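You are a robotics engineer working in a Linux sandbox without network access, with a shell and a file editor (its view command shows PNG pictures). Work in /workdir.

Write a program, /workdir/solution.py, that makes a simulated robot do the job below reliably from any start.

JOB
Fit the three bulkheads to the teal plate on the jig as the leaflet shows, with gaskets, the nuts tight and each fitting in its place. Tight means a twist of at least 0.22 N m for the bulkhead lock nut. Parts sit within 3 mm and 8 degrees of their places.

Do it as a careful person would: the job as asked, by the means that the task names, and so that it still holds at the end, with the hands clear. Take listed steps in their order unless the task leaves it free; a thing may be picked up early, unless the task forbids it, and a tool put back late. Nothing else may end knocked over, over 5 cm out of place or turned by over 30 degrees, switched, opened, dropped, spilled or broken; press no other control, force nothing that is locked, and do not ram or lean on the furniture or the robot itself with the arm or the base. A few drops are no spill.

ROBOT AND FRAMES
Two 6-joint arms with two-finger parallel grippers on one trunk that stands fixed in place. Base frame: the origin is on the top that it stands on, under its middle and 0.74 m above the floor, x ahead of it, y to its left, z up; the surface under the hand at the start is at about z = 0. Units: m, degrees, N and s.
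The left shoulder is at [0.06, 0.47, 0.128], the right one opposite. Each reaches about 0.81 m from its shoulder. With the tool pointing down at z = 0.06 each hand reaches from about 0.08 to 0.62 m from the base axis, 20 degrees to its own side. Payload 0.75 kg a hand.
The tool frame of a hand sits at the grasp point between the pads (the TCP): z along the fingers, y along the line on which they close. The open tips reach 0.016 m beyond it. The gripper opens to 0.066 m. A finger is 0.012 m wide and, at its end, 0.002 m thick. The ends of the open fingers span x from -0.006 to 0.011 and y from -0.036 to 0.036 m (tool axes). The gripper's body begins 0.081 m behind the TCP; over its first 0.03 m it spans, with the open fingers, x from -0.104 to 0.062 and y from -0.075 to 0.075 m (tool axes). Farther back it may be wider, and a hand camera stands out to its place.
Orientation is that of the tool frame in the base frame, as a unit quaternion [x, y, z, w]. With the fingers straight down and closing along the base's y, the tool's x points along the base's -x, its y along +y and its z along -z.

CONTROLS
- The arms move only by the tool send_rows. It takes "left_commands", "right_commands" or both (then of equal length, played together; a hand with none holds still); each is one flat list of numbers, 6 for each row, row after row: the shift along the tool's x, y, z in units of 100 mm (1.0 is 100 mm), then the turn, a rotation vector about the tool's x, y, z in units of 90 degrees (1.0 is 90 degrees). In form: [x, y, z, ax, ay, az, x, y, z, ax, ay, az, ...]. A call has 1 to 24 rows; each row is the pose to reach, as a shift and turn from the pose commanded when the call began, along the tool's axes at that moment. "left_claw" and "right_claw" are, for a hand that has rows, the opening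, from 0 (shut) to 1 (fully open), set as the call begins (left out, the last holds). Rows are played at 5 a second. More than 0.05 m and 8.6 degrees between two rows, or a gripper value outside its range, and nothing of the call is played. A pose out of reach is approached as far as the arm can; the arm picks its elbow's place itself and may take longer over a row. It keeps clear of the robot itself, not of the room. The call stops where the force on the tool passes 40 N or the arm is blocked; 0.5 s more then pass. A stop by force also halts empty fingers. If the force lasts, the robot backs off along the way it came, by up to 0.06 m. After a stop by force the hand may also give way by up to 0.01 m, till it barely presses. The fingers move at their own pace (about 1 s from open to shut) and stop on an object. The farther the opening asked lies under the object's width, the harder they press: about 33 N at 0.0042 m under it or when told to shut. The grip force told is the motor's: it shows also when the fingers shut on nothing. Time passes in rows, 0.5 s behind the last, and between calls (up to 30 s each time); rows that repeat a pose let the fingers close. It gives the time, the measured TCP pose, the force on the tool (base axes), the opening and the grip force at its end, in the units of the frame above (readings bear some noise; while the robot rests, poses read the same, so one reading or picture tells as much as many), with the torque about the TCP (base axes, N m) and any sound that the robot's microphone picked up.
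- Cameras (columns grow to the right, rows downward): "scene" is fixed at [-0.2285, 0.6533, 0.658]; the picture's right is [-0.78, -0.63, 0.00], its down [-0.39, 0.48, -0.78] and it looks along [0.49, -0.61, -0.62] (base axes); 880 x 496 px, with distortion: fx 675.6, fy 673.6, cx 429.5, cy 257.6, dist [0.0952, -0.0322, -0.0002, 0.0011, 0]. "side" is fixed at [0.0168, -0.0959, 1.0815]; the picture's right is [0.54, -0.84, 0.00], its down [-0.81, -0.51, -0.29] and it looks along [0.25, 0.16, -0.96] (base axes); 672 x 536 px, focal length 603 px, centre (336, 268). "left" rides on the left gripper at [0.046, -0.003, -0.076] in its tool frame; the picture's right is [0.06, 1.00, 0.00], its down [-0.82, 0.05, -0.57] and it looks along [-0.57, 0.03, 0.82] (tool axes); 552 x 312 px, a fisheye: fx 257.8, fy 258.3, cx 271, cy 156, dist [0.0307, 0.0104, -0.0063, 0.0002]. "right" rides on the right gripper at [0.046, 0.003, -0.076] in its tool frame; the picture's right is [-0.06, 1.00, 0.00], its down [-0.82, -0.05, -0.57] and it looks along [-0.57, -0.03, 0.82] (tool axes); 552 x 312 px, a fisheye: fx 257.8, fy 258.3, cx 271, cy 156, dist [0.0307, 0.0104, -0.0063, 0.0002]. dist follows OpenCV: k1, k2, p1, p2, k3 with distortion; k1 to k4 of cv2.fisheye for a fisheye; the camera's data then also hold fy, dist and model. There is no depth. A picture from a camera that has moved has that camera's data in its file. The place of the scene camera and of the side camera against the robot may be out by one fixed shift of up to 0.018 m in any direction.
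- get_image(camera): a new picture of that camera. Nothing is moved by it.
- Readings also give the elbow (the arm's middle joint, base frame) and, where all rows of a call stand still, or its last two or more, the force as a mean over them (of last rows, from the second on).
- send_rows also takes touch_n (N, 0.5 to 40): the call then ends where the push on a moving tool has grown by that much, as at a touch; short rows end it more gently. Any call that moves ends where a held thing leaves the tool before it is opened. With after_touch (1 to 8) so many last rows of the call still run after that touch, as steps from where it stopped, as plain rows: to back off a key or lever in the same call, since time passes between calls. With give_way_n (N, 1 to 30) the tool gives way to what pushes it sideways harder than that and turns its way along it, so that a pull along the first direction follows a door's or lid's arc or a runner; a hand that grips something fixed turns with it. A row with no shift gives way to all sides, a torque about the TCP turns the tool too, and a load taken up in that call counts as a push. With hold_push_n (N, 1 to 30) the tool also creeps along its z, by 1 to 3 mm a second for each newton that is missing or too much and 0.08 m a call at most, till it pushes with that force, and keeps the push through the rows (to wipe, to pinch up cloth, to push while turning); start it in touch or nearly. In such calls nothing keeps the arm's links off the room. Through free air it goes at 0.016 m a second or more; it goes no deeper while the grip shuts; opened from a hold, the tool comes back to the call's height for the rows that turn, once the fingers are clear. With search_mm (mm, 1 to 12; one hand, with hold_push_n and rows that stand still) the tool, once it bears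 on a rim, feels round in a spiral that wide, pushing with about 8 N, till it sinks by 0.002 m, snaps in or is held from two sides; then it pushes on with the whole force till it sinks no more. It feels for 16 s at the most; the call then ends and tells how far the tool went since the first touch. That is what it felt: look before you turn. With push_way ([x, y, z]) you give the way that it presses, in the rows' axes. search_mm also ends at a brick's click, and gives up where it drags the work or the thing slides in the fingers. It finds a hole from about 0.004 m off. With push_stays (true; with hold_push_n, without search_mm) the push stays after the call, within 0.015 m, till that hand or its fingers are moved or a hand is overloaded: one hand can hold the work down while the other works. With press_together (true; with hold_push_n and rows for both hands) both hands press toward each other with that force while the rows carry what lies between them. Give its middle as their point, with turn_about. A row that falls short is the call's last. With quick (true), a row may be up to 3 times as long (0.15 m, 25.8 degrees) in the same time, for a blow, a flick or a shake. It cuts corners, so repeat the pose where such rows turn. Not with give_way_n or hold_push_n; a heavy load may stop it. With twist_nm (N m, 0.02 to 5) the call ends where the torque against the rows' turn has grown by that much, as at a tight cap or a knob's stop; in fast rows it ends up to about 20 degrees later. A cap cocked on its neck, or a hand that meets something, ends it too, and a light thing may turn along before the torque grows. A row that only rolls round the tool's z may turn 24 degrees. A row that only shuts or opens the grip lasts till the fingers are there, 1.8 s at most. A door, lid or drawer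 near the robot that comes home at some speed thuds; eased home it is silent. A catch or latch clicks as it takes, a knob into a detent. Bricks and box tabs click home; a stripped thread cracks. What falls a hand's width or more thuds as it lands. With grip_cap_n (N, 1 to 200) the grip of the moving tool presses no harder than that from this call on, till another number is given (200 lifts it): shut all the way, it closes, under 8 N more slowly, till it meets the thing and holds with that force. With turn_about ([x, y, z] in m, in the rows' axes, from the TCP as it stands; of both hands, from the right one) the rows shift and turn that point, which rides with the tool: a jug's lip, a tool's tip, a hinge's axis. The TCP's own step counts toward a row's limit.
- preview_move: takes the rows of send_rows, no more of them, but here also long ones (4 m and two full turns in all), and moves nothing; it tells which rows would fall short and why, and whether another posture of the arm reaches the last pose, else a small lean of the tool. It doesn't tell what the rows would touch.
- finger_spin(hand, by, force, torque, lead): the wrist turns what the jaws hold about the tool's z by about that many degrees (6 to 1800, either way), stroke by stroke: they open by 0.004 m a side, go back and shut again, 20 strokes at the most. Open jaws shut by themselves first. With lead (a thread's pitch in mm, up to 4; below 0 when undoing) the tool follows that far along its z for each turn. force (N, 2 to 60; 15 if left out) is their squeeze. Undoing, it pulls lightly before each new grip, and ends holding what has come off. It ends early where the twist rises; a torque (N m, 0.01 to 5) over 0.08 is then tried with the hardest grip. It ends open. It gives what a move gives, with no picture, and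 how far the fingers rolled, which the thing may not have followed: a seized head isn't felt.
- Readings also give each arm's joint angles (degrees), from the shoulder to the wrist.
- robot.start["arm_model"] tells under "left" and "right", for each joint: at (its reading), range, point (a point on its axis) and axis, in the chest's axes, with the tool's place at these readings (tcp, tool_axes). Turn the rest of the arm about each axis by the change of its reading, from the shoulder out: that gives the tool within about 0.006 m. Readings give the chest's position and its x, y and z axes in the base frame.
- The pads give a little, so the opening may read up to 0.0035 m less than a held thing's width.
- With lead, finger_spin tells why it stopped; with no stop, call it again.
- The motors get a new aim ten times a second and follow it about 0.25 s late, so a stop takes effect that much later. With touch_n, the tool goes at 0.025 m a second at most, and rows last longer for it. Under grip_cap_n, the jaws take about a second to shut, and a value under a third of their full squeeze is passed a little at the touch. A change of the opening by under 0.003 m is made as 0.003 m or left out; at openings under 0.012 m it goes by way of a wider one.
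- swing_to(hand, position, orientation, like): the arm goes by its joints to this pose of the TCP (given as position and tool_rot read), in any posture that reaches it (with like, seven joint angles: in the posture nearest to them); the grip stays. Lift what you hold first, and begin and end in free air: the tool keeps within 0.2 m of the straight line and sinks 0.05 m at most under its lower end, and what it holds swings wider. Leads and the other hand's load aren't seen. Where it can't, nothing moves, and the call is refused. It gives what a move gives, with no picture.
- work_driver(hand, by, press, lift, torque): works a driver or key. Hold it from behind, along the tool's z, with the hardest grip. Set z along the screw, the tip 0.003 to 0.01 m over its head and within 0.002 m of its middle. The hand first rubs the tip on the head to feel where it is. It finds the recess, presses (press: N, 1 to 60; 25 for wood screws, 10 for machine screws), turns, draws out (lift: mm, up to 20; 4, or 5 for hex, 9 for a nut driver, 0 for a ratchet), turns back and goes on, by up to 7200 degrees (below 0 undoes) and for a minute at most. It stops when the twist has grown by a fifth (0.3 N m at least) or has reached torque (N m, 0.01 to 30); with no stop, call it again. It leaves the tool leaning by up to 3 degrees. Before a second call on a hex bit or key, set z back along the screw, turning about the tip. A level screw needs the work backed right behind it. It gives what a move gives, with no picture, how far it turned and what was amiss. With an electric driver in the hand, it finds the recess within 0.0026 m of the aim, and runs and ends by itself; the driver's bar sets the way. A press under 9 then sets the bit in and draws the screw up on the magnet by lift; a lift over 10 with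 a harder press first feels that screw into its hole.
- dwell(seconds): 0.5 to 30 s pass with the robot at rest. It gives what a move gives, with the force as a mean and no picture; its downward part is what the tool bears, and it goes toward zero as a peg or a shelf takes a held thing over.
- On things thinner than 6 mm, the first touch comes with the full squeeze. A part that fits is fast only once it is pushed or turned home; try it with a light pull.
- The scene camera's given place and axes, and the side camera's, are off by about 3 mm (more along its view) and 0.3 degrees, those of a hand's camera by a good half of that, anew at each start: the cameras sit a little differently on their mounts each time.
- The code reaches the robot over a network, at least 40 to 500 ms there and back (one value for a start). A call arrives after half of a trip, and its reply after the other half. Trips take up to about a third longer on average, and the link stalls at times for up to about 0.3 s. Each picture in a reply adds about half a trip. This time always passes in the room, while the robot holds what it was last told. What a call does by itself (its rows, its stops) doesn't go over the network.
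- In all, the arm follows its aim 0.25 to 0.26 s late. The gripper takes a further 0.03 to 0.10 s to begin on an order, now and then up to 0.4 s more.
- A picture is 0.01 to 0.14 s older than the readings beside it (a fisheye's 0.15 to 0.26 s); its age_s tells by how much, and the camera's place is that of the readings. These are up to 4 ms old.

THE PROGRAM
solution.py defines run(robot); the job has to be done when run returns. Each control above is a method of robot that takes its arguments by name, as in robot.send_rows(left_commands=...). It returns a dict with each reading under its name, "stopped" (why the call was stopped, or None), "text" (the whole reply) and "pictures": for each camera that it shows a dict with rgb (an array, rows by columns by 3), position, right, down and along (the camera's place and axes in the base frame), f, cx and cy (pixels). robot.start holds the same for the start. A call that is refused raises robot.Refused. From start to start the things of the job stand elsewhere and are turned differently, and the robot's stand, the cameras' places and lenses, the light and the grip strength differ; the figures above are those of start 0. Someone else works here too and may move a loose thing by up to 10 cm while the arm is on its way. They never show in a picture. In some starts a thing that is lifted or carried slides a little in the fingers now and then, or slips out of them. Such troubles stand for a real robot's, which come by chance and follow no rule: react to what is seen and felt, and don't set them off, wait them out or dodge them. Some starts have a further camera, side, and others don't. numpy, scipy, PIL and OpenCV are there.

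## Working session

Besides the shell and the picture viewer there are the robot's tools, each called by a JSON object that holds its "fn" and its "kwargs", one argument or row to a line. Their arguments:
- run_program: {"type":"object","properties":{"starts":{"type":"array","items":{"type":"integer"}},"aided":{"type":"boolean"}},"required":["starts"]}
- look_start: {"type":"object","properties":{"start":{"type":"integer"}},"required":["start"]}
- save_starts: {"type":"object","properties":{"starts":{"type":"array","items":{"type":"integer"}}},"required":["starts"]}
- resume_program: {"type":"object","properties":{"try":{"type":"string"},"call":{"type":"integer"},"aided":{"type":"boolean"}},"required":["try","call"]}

Start 0 reads:
t: 0.0
left_position: [0.3184, 0.1559, 0.2505]
left_tool_rot: [0.001, 1.0, 0.005, -0.004]
left_contact_force: [-1.4, 0.2, -0.4]
left_torque: [0.05, 0.02, 0.02]
left_finger_gap: 0.066
left_finger_force: 0.1
left_joint angles: [50.6, 10.2, 0.0, 72.7, 0.0, 97.9, 50.5]
left_elbow: [0.131, 0.3841, 0.4131]
right_position: [0.3214, -0.1493, 0.2171]
right_tool_rot: [0.0, 1.0, -0.004, -0.003]
right_contact_force: [0.0, -0.1, -0.5]
right_torque: [-0.02, 0.02, -0.03]
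right_finger_gap: 0.066
right_finger_force: 0.0
right_joint angles: [50.8, 11.1, 0.0, 77.8, 0.0, 91.8, 50.8]
right_elbow: [0.133, -0.3801, 0.4109]
chest position: [0.0001, -0.0001, 0.128]
chest axes: [[1.0, -0.0002, 0.0], [0.0002, 1.0, 0.0], [0.0, 0.0, 1.0]]
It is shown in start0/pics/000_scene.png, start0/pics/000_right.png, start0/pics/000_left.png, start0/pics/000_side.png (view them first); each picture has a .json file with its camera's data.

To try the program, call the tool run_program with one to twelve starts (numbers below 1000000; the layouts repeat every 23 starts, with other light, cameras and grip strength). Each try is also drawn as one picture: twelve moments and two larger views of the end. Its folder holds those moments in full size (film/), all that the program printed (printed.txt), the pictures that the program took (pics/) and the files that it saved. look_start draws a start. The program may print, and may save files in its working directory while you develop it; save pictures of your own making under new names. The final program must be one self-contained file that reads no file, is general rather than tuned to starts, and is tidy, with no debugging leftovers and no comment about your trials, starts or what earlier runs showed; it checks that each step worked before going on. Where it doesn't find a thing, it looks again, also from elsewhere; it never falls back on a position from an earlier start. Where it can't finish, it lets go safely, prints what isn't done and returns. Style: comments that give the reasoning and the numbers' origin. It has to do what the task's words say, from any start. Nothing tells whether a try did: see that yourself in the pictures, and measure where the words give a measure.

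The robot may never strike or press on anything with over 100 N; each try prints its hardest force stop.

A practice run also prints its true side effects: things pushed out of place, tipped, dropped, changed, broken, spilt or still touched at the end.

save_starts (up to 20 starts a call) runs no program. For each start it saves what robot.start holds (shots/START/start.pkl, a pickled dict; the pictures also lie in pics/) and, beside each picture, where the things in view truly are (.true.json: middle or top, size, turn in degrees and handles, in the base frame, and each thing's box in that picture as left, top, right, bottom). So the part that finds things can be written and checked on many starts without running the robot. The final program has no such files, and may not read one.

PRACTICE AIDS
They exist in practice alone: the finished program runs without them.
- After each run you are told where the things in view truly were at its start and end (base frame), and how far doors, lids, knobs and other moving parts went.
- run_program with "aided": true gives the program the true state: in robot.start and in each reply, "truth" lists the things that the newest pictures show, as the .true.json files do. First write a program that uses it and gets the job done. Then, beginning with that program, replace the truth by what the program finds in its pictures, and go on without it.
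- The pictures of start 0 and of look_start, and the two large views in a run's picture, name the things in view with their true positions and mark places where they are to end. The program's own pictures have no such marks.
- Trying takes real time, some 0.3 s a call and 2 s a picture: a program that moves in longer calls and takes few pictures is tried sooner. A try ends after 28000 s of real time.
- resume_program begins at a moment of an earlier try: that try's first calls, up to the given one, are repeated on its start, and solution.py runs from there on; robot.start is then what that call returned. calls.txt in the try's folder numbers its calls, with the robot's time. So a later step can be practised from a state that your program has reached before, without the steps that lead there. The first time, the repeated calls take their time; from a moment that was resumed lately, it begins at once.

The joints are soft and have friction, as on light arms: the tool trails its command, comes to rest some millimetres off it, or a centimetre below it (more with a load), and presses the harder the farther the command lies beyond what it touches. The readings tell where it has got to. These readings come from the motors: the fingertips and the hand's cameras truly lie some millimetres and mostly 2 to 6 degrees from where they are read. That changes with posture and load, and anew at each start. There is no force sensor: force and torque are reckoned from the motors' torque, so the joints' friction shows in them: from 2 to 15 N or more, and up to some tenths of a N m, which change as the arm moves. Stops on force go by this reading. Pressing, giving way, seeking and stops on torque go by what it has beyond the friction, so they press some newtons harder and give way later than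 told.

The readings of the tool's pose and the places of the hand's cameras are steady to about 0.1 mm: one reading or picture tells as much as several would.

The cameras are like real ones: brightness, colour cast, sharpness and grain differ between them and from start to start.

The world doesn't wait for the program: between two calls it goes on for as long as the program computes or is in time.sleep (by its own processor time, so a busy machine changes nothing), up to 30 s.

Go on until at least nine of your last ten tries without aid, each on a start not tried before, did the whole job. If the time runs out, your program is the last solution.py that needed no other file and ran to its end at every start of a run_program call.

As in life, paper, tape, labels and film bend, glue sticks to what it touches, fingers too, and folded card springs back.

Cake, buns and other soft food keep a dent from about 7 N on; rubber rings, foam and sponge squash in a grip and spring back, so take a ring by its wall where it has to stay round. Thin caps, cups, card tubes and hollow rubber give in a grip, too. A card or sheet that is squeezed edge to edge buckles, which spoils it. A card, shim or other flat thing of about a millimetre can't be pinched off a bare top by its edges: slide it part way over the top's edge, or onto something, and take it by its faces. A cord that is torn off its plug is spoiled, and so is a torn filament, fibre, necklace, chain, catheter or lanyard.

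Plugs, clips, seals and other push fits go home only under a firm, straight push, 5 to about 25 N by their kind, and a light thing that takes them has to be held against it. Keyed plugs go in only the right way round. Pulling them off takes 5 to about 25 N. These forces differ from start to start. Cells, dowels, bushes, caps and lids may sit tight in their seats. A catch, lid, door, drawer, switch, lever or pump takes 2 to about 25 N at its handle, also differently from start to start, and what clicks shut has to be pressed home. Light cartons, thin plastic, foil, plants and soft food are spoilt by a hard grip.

```bash
cd /workdir; ls -laR . | head -50; for f in start0/pics/*.json; do echo $f; cat $f; echo; done; nproc; free -g; python3 -c "import cv2, scipy, numpy; print(cv2.__version__, scipy.__version__, numpy.__version__)"; pip list 2>/dev/null
```

```text
.:
total 16
drwxr-xr-x  4 agent agent 4096 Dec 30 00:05 .
drwxr-xr-x 22 root  root  4096 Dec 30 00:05 ..
drwxr-xr-x  2 agent agent 4096 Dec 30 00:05 pics
drwxr-xr-x  3 agent agent 4096 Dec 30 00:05 start0

./pics:
total 8
drwxr-xr-x 2 agent agent 4096 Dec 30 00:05 .
drwxr-xr-x 4 agent agent 4096 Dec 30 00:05 ..

./start0:
total 12
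drwxr-xr-x 3 agent agent 4096 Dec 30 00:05 .
drwxr-xr-x 4 agent agent 4096 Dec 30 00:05 ..
drwxr-xr-x 2 agent agent 4096 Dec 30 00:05 pics

./start0/pics:
total 1620
drwxr-xr-x 2 agent agent   4096 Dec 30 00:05 .
drwxr-xr-x 3 agent agent   4096 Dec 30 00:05 ..
-rw-r--r-- 1 agent agent    272 Jan  1  1970 000_left.json
-rw-r--r-- 1 agent agent 263730 Jan  1  1970 000_left.png
-rw-r--r-- 1 agent agent    275 Jan  1  1970 000_right.json
-rw-r--r-- 1 agent agent 232993 Jan  1  1970 000_right.png
-rw-r--r-- 1 agent agent    278 Jan  1  1970 000_scene.json
-rw-r--r-- 1 agent agent 583831 Jan  1  1970 000_scene.png
-rw-r--r-- 1 agent agent    199 Jan  1  1970 000_side.json
-rw-r--r-- 1 agent agent 548496 Jan  1  1970 000_side.png
start0/pics/000_left.json
{"position": [0.2719, 0.1525, 0.3273], "right": [-0.0588, 0.9982, 0.01], "down": [0.8212, 0.0426, 0.5691], "along": [0.5677, 0.0416, -0.8222], "f": 257.8, "cx": 271.0, "cy": 156.0, "fy": 258.3, "dist": [0.0307, 0.0104, -0.0063, 0.0002], "model": "fisheye", "age_s": 0.236}
start0/pics/000_right.json
{"position": [0.2756, -0.1457, 0.2933], "right": [0.0601, 0.9981, -0.0096], "down": [0.8211, -0.044, 0.5691], "along": [0.5677, -0.0421, -0.8222], "f": 257.8, "cx": 271.0, "cy": 156.0, "fy": 258.3, "dist": [0.0307, 0.0104, -0.0063, 0.0002], "model": "fisheye", "age_s": 0.24}
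start0/pics/000_scene.json
{"position": [-0.2285, 0.6533, 0.658], "right": [-0.7796, -0.6263, 0.0], "down": [-0.3886, 0.4836, -0.7843], "along": [0.4912, -0.6114, -0.6204], "f": 675.6, "cx": 429.5, "cy": 257.6, "fy": 673.6, "dist": [0.0952, -0.0322, -0.0002, 0.0011, 0], "model": "radial", "age_s": 0.054}
start0/pics/000_side.json
{"position": [0.0168, -0.0959, 1.0815], "right": [0.5372, -0.8435, 0.0], "down": [-0.8069, -0.5139, -0.2912], "along": [0.2456, 0.1564, -0.9567], "f": 602.7, "cx": 336.0, "cy": 268.0, "age_s": 0.094}
2
               total        used        free      shared  buff/cache   available
Mem:               3           0           3           0           0           3
Swap:              0           0           0
4.12.0 1.16.1 2.3.5
```

View /workdir/start0/pics/000_scene.png

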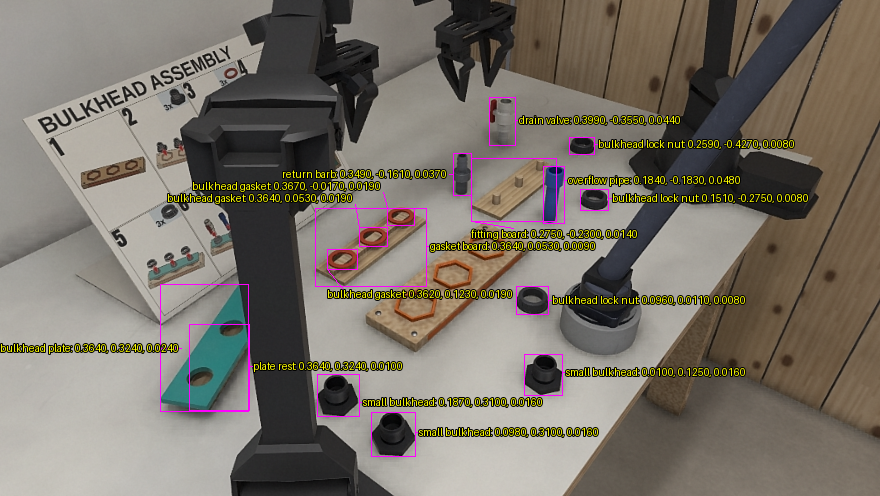

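View /workdir/start0/pics/000_right.png

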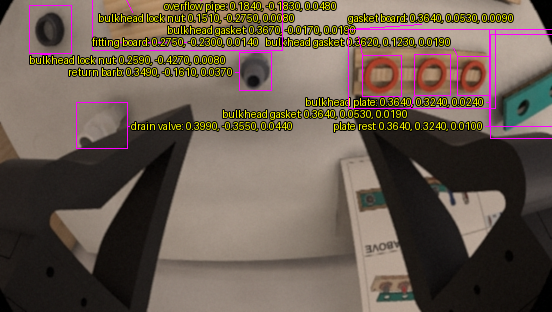

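View /workdir/start0/pics/000_left.png

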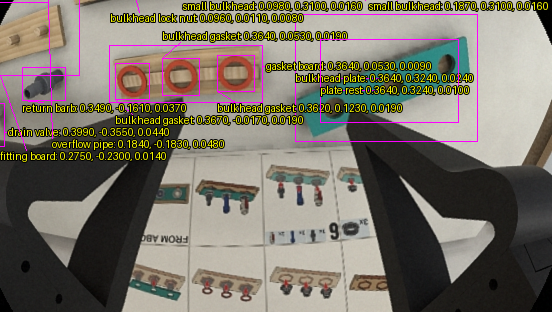

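View /workdir/start0/pics/000_side.png

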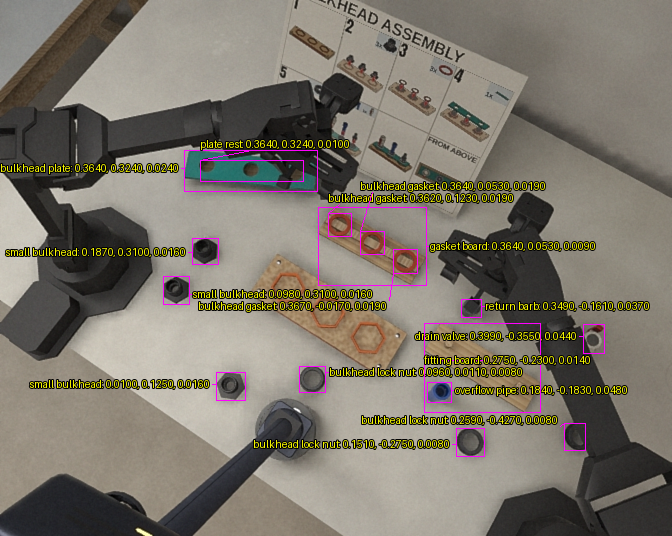

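{"fn": "save_starts", "kwargs": {
  "starts": [0,1,2,3,4,5,6,7,8,9,10,11,12,13,14,15,16,17,18,19]
}}

```text
shots/0: start.pkl, pics/000_scene.true.json, pics/000_right.true.json, pics/000_left.true.json, pics/000_side.true.json
shots/1: start.pkl, pics/000_scene.true.json, pics/000_right.true.json, pics/000_left.true.json, pics/000_side.true.json
shots/2: start.pkl, pics/000_scene.true.json, pics/000_right.true.json, pics/000_left.true.json, pics/000_side.true.json
shots/3: start.pkl, pics/000_scene.true.json, pics/000_right.true.json, pics/000_left.true.json, pics/000_side.true.json
shots/4: start.pkl, pics/000_scene.true.json, pics/000_right.true.json, pics/000_left.true.json, pics/000_side.true.json
shots/5: start.pkl, pics/000_scene.true.json, pics/000_right.true.json, pics/000_left.true.json, pics/000_side.true.json
shots/6: start.pkl, pics/000_scene.true.json, pics/000_right.true.json, pics/000_left.true.json, pics/000_side.true.json
shots/7: start.pkl, pics/000_scene.true.json, pics/000_right.true.json, pics/000_left.true.json, pics/000_side.true.json
shots/8: start.pkl, pics/000_scene.true.json, pics/000_right.true.json, pics/000_left.true.json, pics/000_side.true.json
shots/9: start.pkl, pics/000_scene.true.json, pics/000_right.true.json, pics/000_left.true.json, pics/000_side.true.json
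shots/10: start.pkl, pics/000_scene.true.json, pics/000_right.true.json, pics/000_left.true.json, pics/000_side.true.json
shots/11: start.pkl, pics/000_scene.true.json, pics/000_right.true.json, pics/000_left.true.json, pics/000_side.true.json
shots/12: start.pkl, pics/000_scene.true.json, pics/000_right.true.json, pics/000_left.true.json, pics/000_side.true.json
shots/13: start.pkl, pics/000_scene.true.json, pics/000_right.true.json, pics/000_left.true.json, pics/000_side.true.json
shots/14: start.pkl, pics/000_scene.true.json, pics/000_right.true.json, pics/000_left.true.json, pics/000_side.true.json
shots/15: start.pkl, pics/000_scene.true.json, pics/000_right.true.json, pics/000_left.true.json, pics/000_side.true.json
shots/16: start.pkl, pics/000_scene.true.json, pics/000_right.true.json, pics/000_left.true.json, pics/000_side.true.json
shots/17: start.pkl, pics/000_scene.true.json, pics/000_right.true.json, pics/000_left.true.json, pics/000_side.true.json
shots/18: start.pkl, pics/000_scene.true.json, pics/000_right.true.json, pics/000_left.true.json, pics/000_side.true.json
shots/19: start.pkl, pics/000_scene.true.json, pics/000_right.true.json, pics/000_left.true.json, pics/000_side.true.json
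```

{"fn": "save_starts", "kwargs": {
  "starts": [20,21,22,23,24,25,26,27,28,29,30,31,32,33,34,35,36,37,38,39]
}}

```text
shots/20: start.pkl, pics/000_scene.true.json, pics/000_right.true.json, pics/000_left.true.json, pics/000_side.true.json
shots/21: start.pkl, pics/000_scene.true.json, pics/000_right.true.json, pics/000_left.true.json, pics/000_side.true.json
shots/22: start.pkl, pics/000_scene.true.json, pics/000_right.true.json, pics/000_left.true.json, pics/000_side.true.json
shots/23: start.pkl, pics/000_scene.true.json, pics/000_right.true.json, pics/000_left.true.json, pics/000_side.true.json
shots/24: start.pkl, pics/000_scene.true.json, pics/000_right.true.json, pics/000_left.true.json, pics/000_side.true.json
shots/25: start.pkl, pics/000_scene.true.json, pics/000_right.true.json, pics/000_left.true.json, pics/000_side.true.json
shots/26: start.pkl, pics/000_scene.true.json, pics/000_right.true.json, pics/000_left.true.json, pics/000_side.true.json
shots/27: start.pkl, pics/000_scene.true.json, pics/000_right.true.json, pics/000_left.true.json, pics/000_side.true.json
shots/28: start.pkl, pics/000_scene.true.json, pics/000_right.true.json, pics/000_left.true.json, pics/000_side.true.json
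shots/29: start.pkl, pics/000_scene.true.json, pics/000_right.true.json, pics/000_left.true.json, pics/000_side.true.json
shots/30: start.pkl, pics/000_scene.true.json, pics/000_right.true.json, pics/000_left.true.json, pics/000_side.true.json
shots/31: start.pkl, pics/000_scene.true.json, pics/000_right.true.json, pics/000_left.true.json, pics/000_side.true.json
shots/32: start.pkl, pics/000_scene.true.json, pics/000_right.true.json, pics/000_left.true.json, pics/000_side.true.json
shots/33: start.pkl, pics/000_scene.true.json, pics/000_right.true.json, pics/000_left.true.json, pics/000_side.true.json
shots/34: start.pkl, pics/000_scene.true.json, pics/000_right.true.json, pics/000_left.true.json, pics/000_side.true.json
shots/35: start.pkl, pics/000_scene.true.json, pics/000_right.true.json, pics/000_left.true.json, pics/000_side.true.json
shots/36: start.pkl, pics/000_scene.true.json, pics/000_right.true.json, pics/000_left.true.json, pics/000_side.true.json
shots/37: start.pkl, pics/000_scene.true.json, pics/000_right.true.json, pics/000_left.true.json, pics/000_side.true.json
shots/38: start.pkl, pics/000_scene.true.json, pics/000_right.true.json, pics/000_left.true.json, pics/000_side.true.json
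shots/39: start.pkl, pics/000_scene.true.json, pics/000_right.true.json, pics/000_left.true.json, pics/000_side.true.json
```

```bash
cd /workdir; ls -R shots/0; cat shots/0/pics/000_side.true.json; python3 -c "
import pickle
d=pickle.load(open('shots/0/start.pkl','rb'))
for k,v in d.items():
    if k=='pictures':
        for c,p in v.items(): print(c,{a:(b if a!='rgb' else b.shape) for a,b in p.items()})
    else: print(k,':',v)
"
```

```text
shots/0:
pics
start.pkl

shots/0/pics:
000_left.json
000_left.png
000_left.true.json
000_right.json
000_right.png
000_right.true.json
000_scene.json
000_scene.png
000_scene.true.json
000_side.json
000_side.png
000_side.true.json
{"time_s": 0.0, "things": [{"name": "bulkhead plate", "centre": [0.364, 0.324, 0.024], "size": [0.25, 0.058, 0.008], "yaw": -64.0, "tilt": 0, "foot_top_z": [0.02, 0.028], "box": [184, 150, 317, 191]}, {"name": "small bulkhead", "centre": [0.01, 0.125, 0.016], "size": [0.044, 0.051, 0.032], "yaw": -156.0, "tilt": 0, "foot_top_z": [0.0, 0.032], "box": [216, 372, 245, 400]}, {"name": "bulkhead gasket", "centre": [0.362, 0.123, 0.019], "size": [0.044, 0.044, 0.004], "yaw": -88.0, "tilt": 0, "foot_top_z": [0.017, 0.021], "box": [328, 213, 351, 236]}, {"name": "small bulkhead", "centre": [0.187, 0.31, 0.016], "size": [0.044, 0.051, 0.032], "yaw": -119.0, "tilt": 0, "foot_top_z": [0.0, 0.032], "box": [192, 238, 218, 264]}, {"name": "bulkhead gasket", "centre": [0.364, 0.053, 0.019], "size": [0.044, 0.044, 0.004], "yaw": -88.0, "tilt": 0, "foot_top_z": [0.017, 0.021], "box": [360, 231, 384, 254]}, {"name": "small bulkhead", "centre": [0.098, 0.31, 0.016], "size": [0.044, 0.051, 0.032], "yaw": -115.0, "tilt": 0, "foot_top_z": [0.0, 0.032], "box": [163, 276, 189, 304]}, {"name": "bulkhead gasket", "centre": [0.367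, -0.017, 0.019], "size": [0.044, 0.044, 0.004], "yaw": -88.0, "tilt": 0, "foot_top_z": [0.017, 0.021], "box": [393, 249, 417, 273]}, {"name": "drain valve", "centre": [0.399, -0.355, 0.044], "size": [0.036, 0.052, 0.088], "yaw": 83.0, "tilt": 0, "foot_top_z": [0.0, 0.088], "box": [583, 324, 604, 353]}, {"name": "overflow pipe", "centre": [0.184, -0.183, 0.048], "size": [0.029, 0.029, 0.095], "yaw": 125.0, "tilt": 0, "foot_top_z": [0.0, 0.095], "box": [427, 382, 451, 402]}, {"name": "return barb", "centre": [0.349, -0.161, 0.037], "size": [0.03, 0.03, 0.073], "yaw": -87.0, "tilt": 0, "foot_top_z": [0.0, 0.073], "box": [461, 299, 481, 317]}, {"name": "bulkhead lock nut", "centre": [0.151, -0.275, 0.008], "size": [0.046, 0.046, 0.015], "yaw": 119.0, "tilt": 0, "foot_top_z": [0.0, 0.015], "box": [456, 428, 484, 456]}, {"name": "bulkhead lock nut", "centre": [0.096, 0.011, 0.008], "size": [0.046, 0.046, 0.015], "yaw": -59.0, "tilt": 0, "foot_top_z": [0.0, 0.015], "box": [299, 366, 325, 392]}, {"name": "bulkhead lock nut", "centre": [0.259, -0.427, 0.008], "size": [0.046, 0.046, 0.015], "yaw": 154.0, "tilt": 0, "foot_top_z": [0.0, 0.015], "box": [564, 423, 585, 450]}, {"name": "fitting board", "centre": [0.275, -0.23, 0.014], "size": [0.2, 0.06, 0.028], "yaw": -90.0, "tilt": 0, "foot_top_z": [0.0, 0.028], "box": [424, 323, 540, 412]}, {"name": "gasket board", "centre": [0.364, 0.053, 0.009], "size": [0.2, 0.06, 0.017], "yaw": -88.0, "tilt": 0, "foot_top_z": [0.0, 0.017], "box": [318, 207, 426, 285]}, {"name": "plate rest", "centre": [0.364, 0.324, 0.01], "size": [0.22, 0.04, 0.02], "yaw": -64.0, "tilt": 0, "foot_top_z": [0.0, 0.02], "box": [200, 160, 303, 181]}]}stopped : None
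text : t: 0.0
left_position: [0.3184, 0.1559, 0.2505]
left_tool_rot: [0.001, 1.0, 0.005, -0.004]
left_contact_force: [-1.4, 0.2, -0.4]
left_torque: [0.05, 0.02, 0.02]
left_finger_gap: 0.066
left_finger_force: 0.1
left_joint angles: [50.6, 10.2, 0.0, 72.7, 0.0, 97.9, 50.5]
left_elbow: [0.131, 0.3841, 0.4131]
right_position: [0.3214, -0.1493, 0.2171]
right_tool_rot: [0.0, 1.0, -0.004, -0.003]
right_contact_force: [0.0, -0.1, -0.5]
right_torque: [-0.02, 0.02, -0.03]
right_finger_gap: 0.066
right_finger_force: 0.0
right_joint angles: [50.8, 11.1, 0.0, 77.8, 0.0, 91.8, 50.8]
right_elbow: [0.133, -0.3801, 0.4109]
chest position: [0.0001, -0.0001, 0.128]
chest axes: [[1.0, -0.0002, 0.0], [0.0002, 1.0, 0.0], [0.0, 0.0, 1.0]]
t : 0.0
left_position : [0.3184, 0.1559, 0.2505]
left_tool_rot : [0.001, 1.0, 0.005, -0.004]
left_contact_force : [-1.4, 0.2, -0.4]
left_torque : [0.05, 0.02, 0.02]
left_finger_gap : 0.066
left_finger_force : 0.1
left_joint angles : [50.6, 10.2, 0.0, 72.7, 0.0, 97.9, 50.5]
left_elbow : [0.131, 0.3841, 0.4131]
right_position : [0.3214, -0.1493, 0.2171]
right_tool_rot : [0.0, 1.0, -0.004, -0.003]
right_contact_force : [0.0, -0.1, -0.5]
right_torque : [-0.02, 0.02, -0.03]
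right_finger_gap : 0.066
right_finger_force : 0.0
right_joint angles : [50.8, 11.1, 0.0, 77.8, 0.0, 91.8, 50.8]
right_elbow : [0.133, -0.3801, 0.4109]
chest position : [0.0001, -0.0001, 0.128]
chest axes : [[1.0, -0.0002, 0.0], [0.0002, 1.0, 0.0], [0.0, 0.0, 1.0]]
scene {'position': array([-0.2285,  0.6533,  0.658 ]), 'right': array([-0.7796, -0.6263,  0.    ]), 'down': array([-0.3886,  0.4836, -0.7843]), 'along': array([ 0.4912, -0.6114, -0.6204]), 'f': 675.6, 'cx': 429.5, 'cy': 257.6, 'fy': 673.6, 'dist': array([ 0.0952, -0.0322, -0.0002,  0.0011,  0.    ]), 'model': 'radial', 'age_s': 0.054, 'rgb': (496, 880, 3)}
right {'position': array([ 0.2756, -0.1457,  0.2933]), 'right': array([ 0.0601,  0.9981, -0.0096]), 'down': array([ 0.8211, -0.044 ,  0.5691]), 'along': array([ 0.5677, -0.0421, -0.8222]), 'f': 257.8, 'cx': 271.0, 'cy': 156.0, 'fy': 258.3, 'dist': array([ 0.0307,  0.0104, -0.0063,  0.0002]), 'model': 'fisheye', 'age_s': 0.24, 'rgb': (312, 552, 3)}
left {'position': array([0.2719, 0.1525, 0.3273]), 'right': array([-0.0588,  0.9982,  0.01  ]), 'down': array([0.8212, 0.0426, 0.5691]), 'along': array([ 0.5677,  0.0416, -0.8222]), 'f': 257.8, 'cx': 271.0, 'cy': 156.0, 'fy': 258.3, 'dist': array([ 0.0307,  0.0104, -0.0063,  0.0002]), 'model': 'fisheye', 'age_s': 0.236, 'rgb': (312, 552, 3)}
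side {'position': array([ 0.0168, -0.0959,  1.0815]), 'right': array([ 0.5372, -0.8435,  0.    ]), 'down': array([-0.8069, -0.5139, -0.2912]), 'along': array([ 0.2456,  0.1564, -0.9567]), 'f': 602.7, 'cx': 336.0, 'cy': 268.0, 'age_s': 0.094, 'rgb': (536, 672, 3)}
arm_model : {'left': {'at': [50.56, 10.18, 0.0, 72.66, -0.01, 97.88, 50.46], 'range': [[-175.0, 175.0], [-104.0, 70.0], [0.0, 0.0], [2.0, 178.0], [-175.0, 175.0], [-105.0, 126.0], [-175.0, 175.0]], 'point': [[0.06, 0.47, -0.048], [0.06, 0.47, 0.0], [0.06, 0.47, 0.0], [0.1309, 0.3838, 0.2848], [0.257, 0.2305, 0.3097], [0.32, 0.1539, 0.3222], [0.3192, 0.1549, 0.2175]], 'axis': [[0.0, 0.0, -1.0], [0.7723, 0.6352, 0.0], [0.0, 0.0, 0.0], [0.7723, 0.6352, 0.0], [-0.6303, 0.7663, -0.1247], [0.7723, 0.6353, 0.0002], [0.0078, -0.0098, 0.9999]], 'slides': [False, False, False, False, False, False, False], 'tcp': [0.3185, 0.1559, 0.1225], 'tool_axes': [[-1.0, 0.001, 0.007], [0.001, 1.0, 0.0098], [-0.007, 0.0098, -0.9999]]}, 'right': {'at': [50.81, 11.12, 0.0, 77.77, 0.03, 91.79, 50.78], 'range': [[-175.0, 175.0], [-104.0, 70.0], [0.0, 0.0], [2.0, 178.0], [-175.0, 175.0], [-105.0, 126.0], [-175.0, 175.0]], 'point': [[0.06, -0.47, -0.048], [0.06, -0.47, 0.0], [0.06, -0.47, 0.0], [0.1335, -0.3799, 0.2829], [0.2598, -0.2249, 0.2868], [0.323, -0.1474, 0.2888], [0.3222, -0.1483, 0.184]], 'axis': [[0.0, 0.0, 1.0], [-0.7751, 0.6318, 0.0], [0.0, 0.0, 0.0], [-0.7751, 0.6318, 0.0], [0.6317, 0.7749, 0.0194], [-0.7751, 0.6318, 0.0005], [-0.0078, -0.0089, -0.9999]], 'slides': [False, False, False, False, False, False, False], 'tcp': [0.3215, -0.1492, 0.089], 'tool_axes': [[-1.0, 0.0003, 0.007], [0.0002, 1.0, -0.0089], [-0.0071, -0.0089, -0.9999]]}}
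```

```bash
cd /workdir; mkdir -p v; cat > mont.py <<'E'
import sys, cv2, numpy as np
def mont(files, out, cols, scale=1.0, labels=None):
    ims=[]
    for i,f in enumerate(files):
        im=cv2.imread(f) if isinstance(f,str) else f
        if im is None: continue
        im=cv2.resize(im,None,fx=scale,fy=scale,interpolation=cv2.INTER_AREA if scale<1 else cv2.INTER_CUBIC)
        lab=labels[i] if labels else (f[-32:] if isinstance(f,str) else str(i))
        cv2.putText(im,lab,(3,14),0,0.45,(0,255,255),1)
        ims.append(im)
    h=max(i.shape[0] for i in ims); w=max(i.shape[1] for i in ims)
    rows=(len(ims)+cols-1)//cols
    M=np.zeros((rows*h,cols*w,3),np.uint8)
    for k,im in enumerate(ims):
        M[k//cols*h:k//cols*h+im.shape[0],k%cols*w:k%cols*w+im.shape[1]]=im
    cv2.imwrite(out,M)
if __name__=='__main__':
    mont(sys.argv[4:],sys.argv[1],int(sys.argv[2]),float(sys.argv[3]))
E
python3 mont.py v/a.png 2 1 shots/{0,1,2,3,4,5}/pics/000_scene.png; python3 mont.py v/b.png 3 1 shots/{0,1,2,3,4,5}/pics/000_side.png; ls shots/*/pics/000_side.png | wc -l
```

```text
40
```

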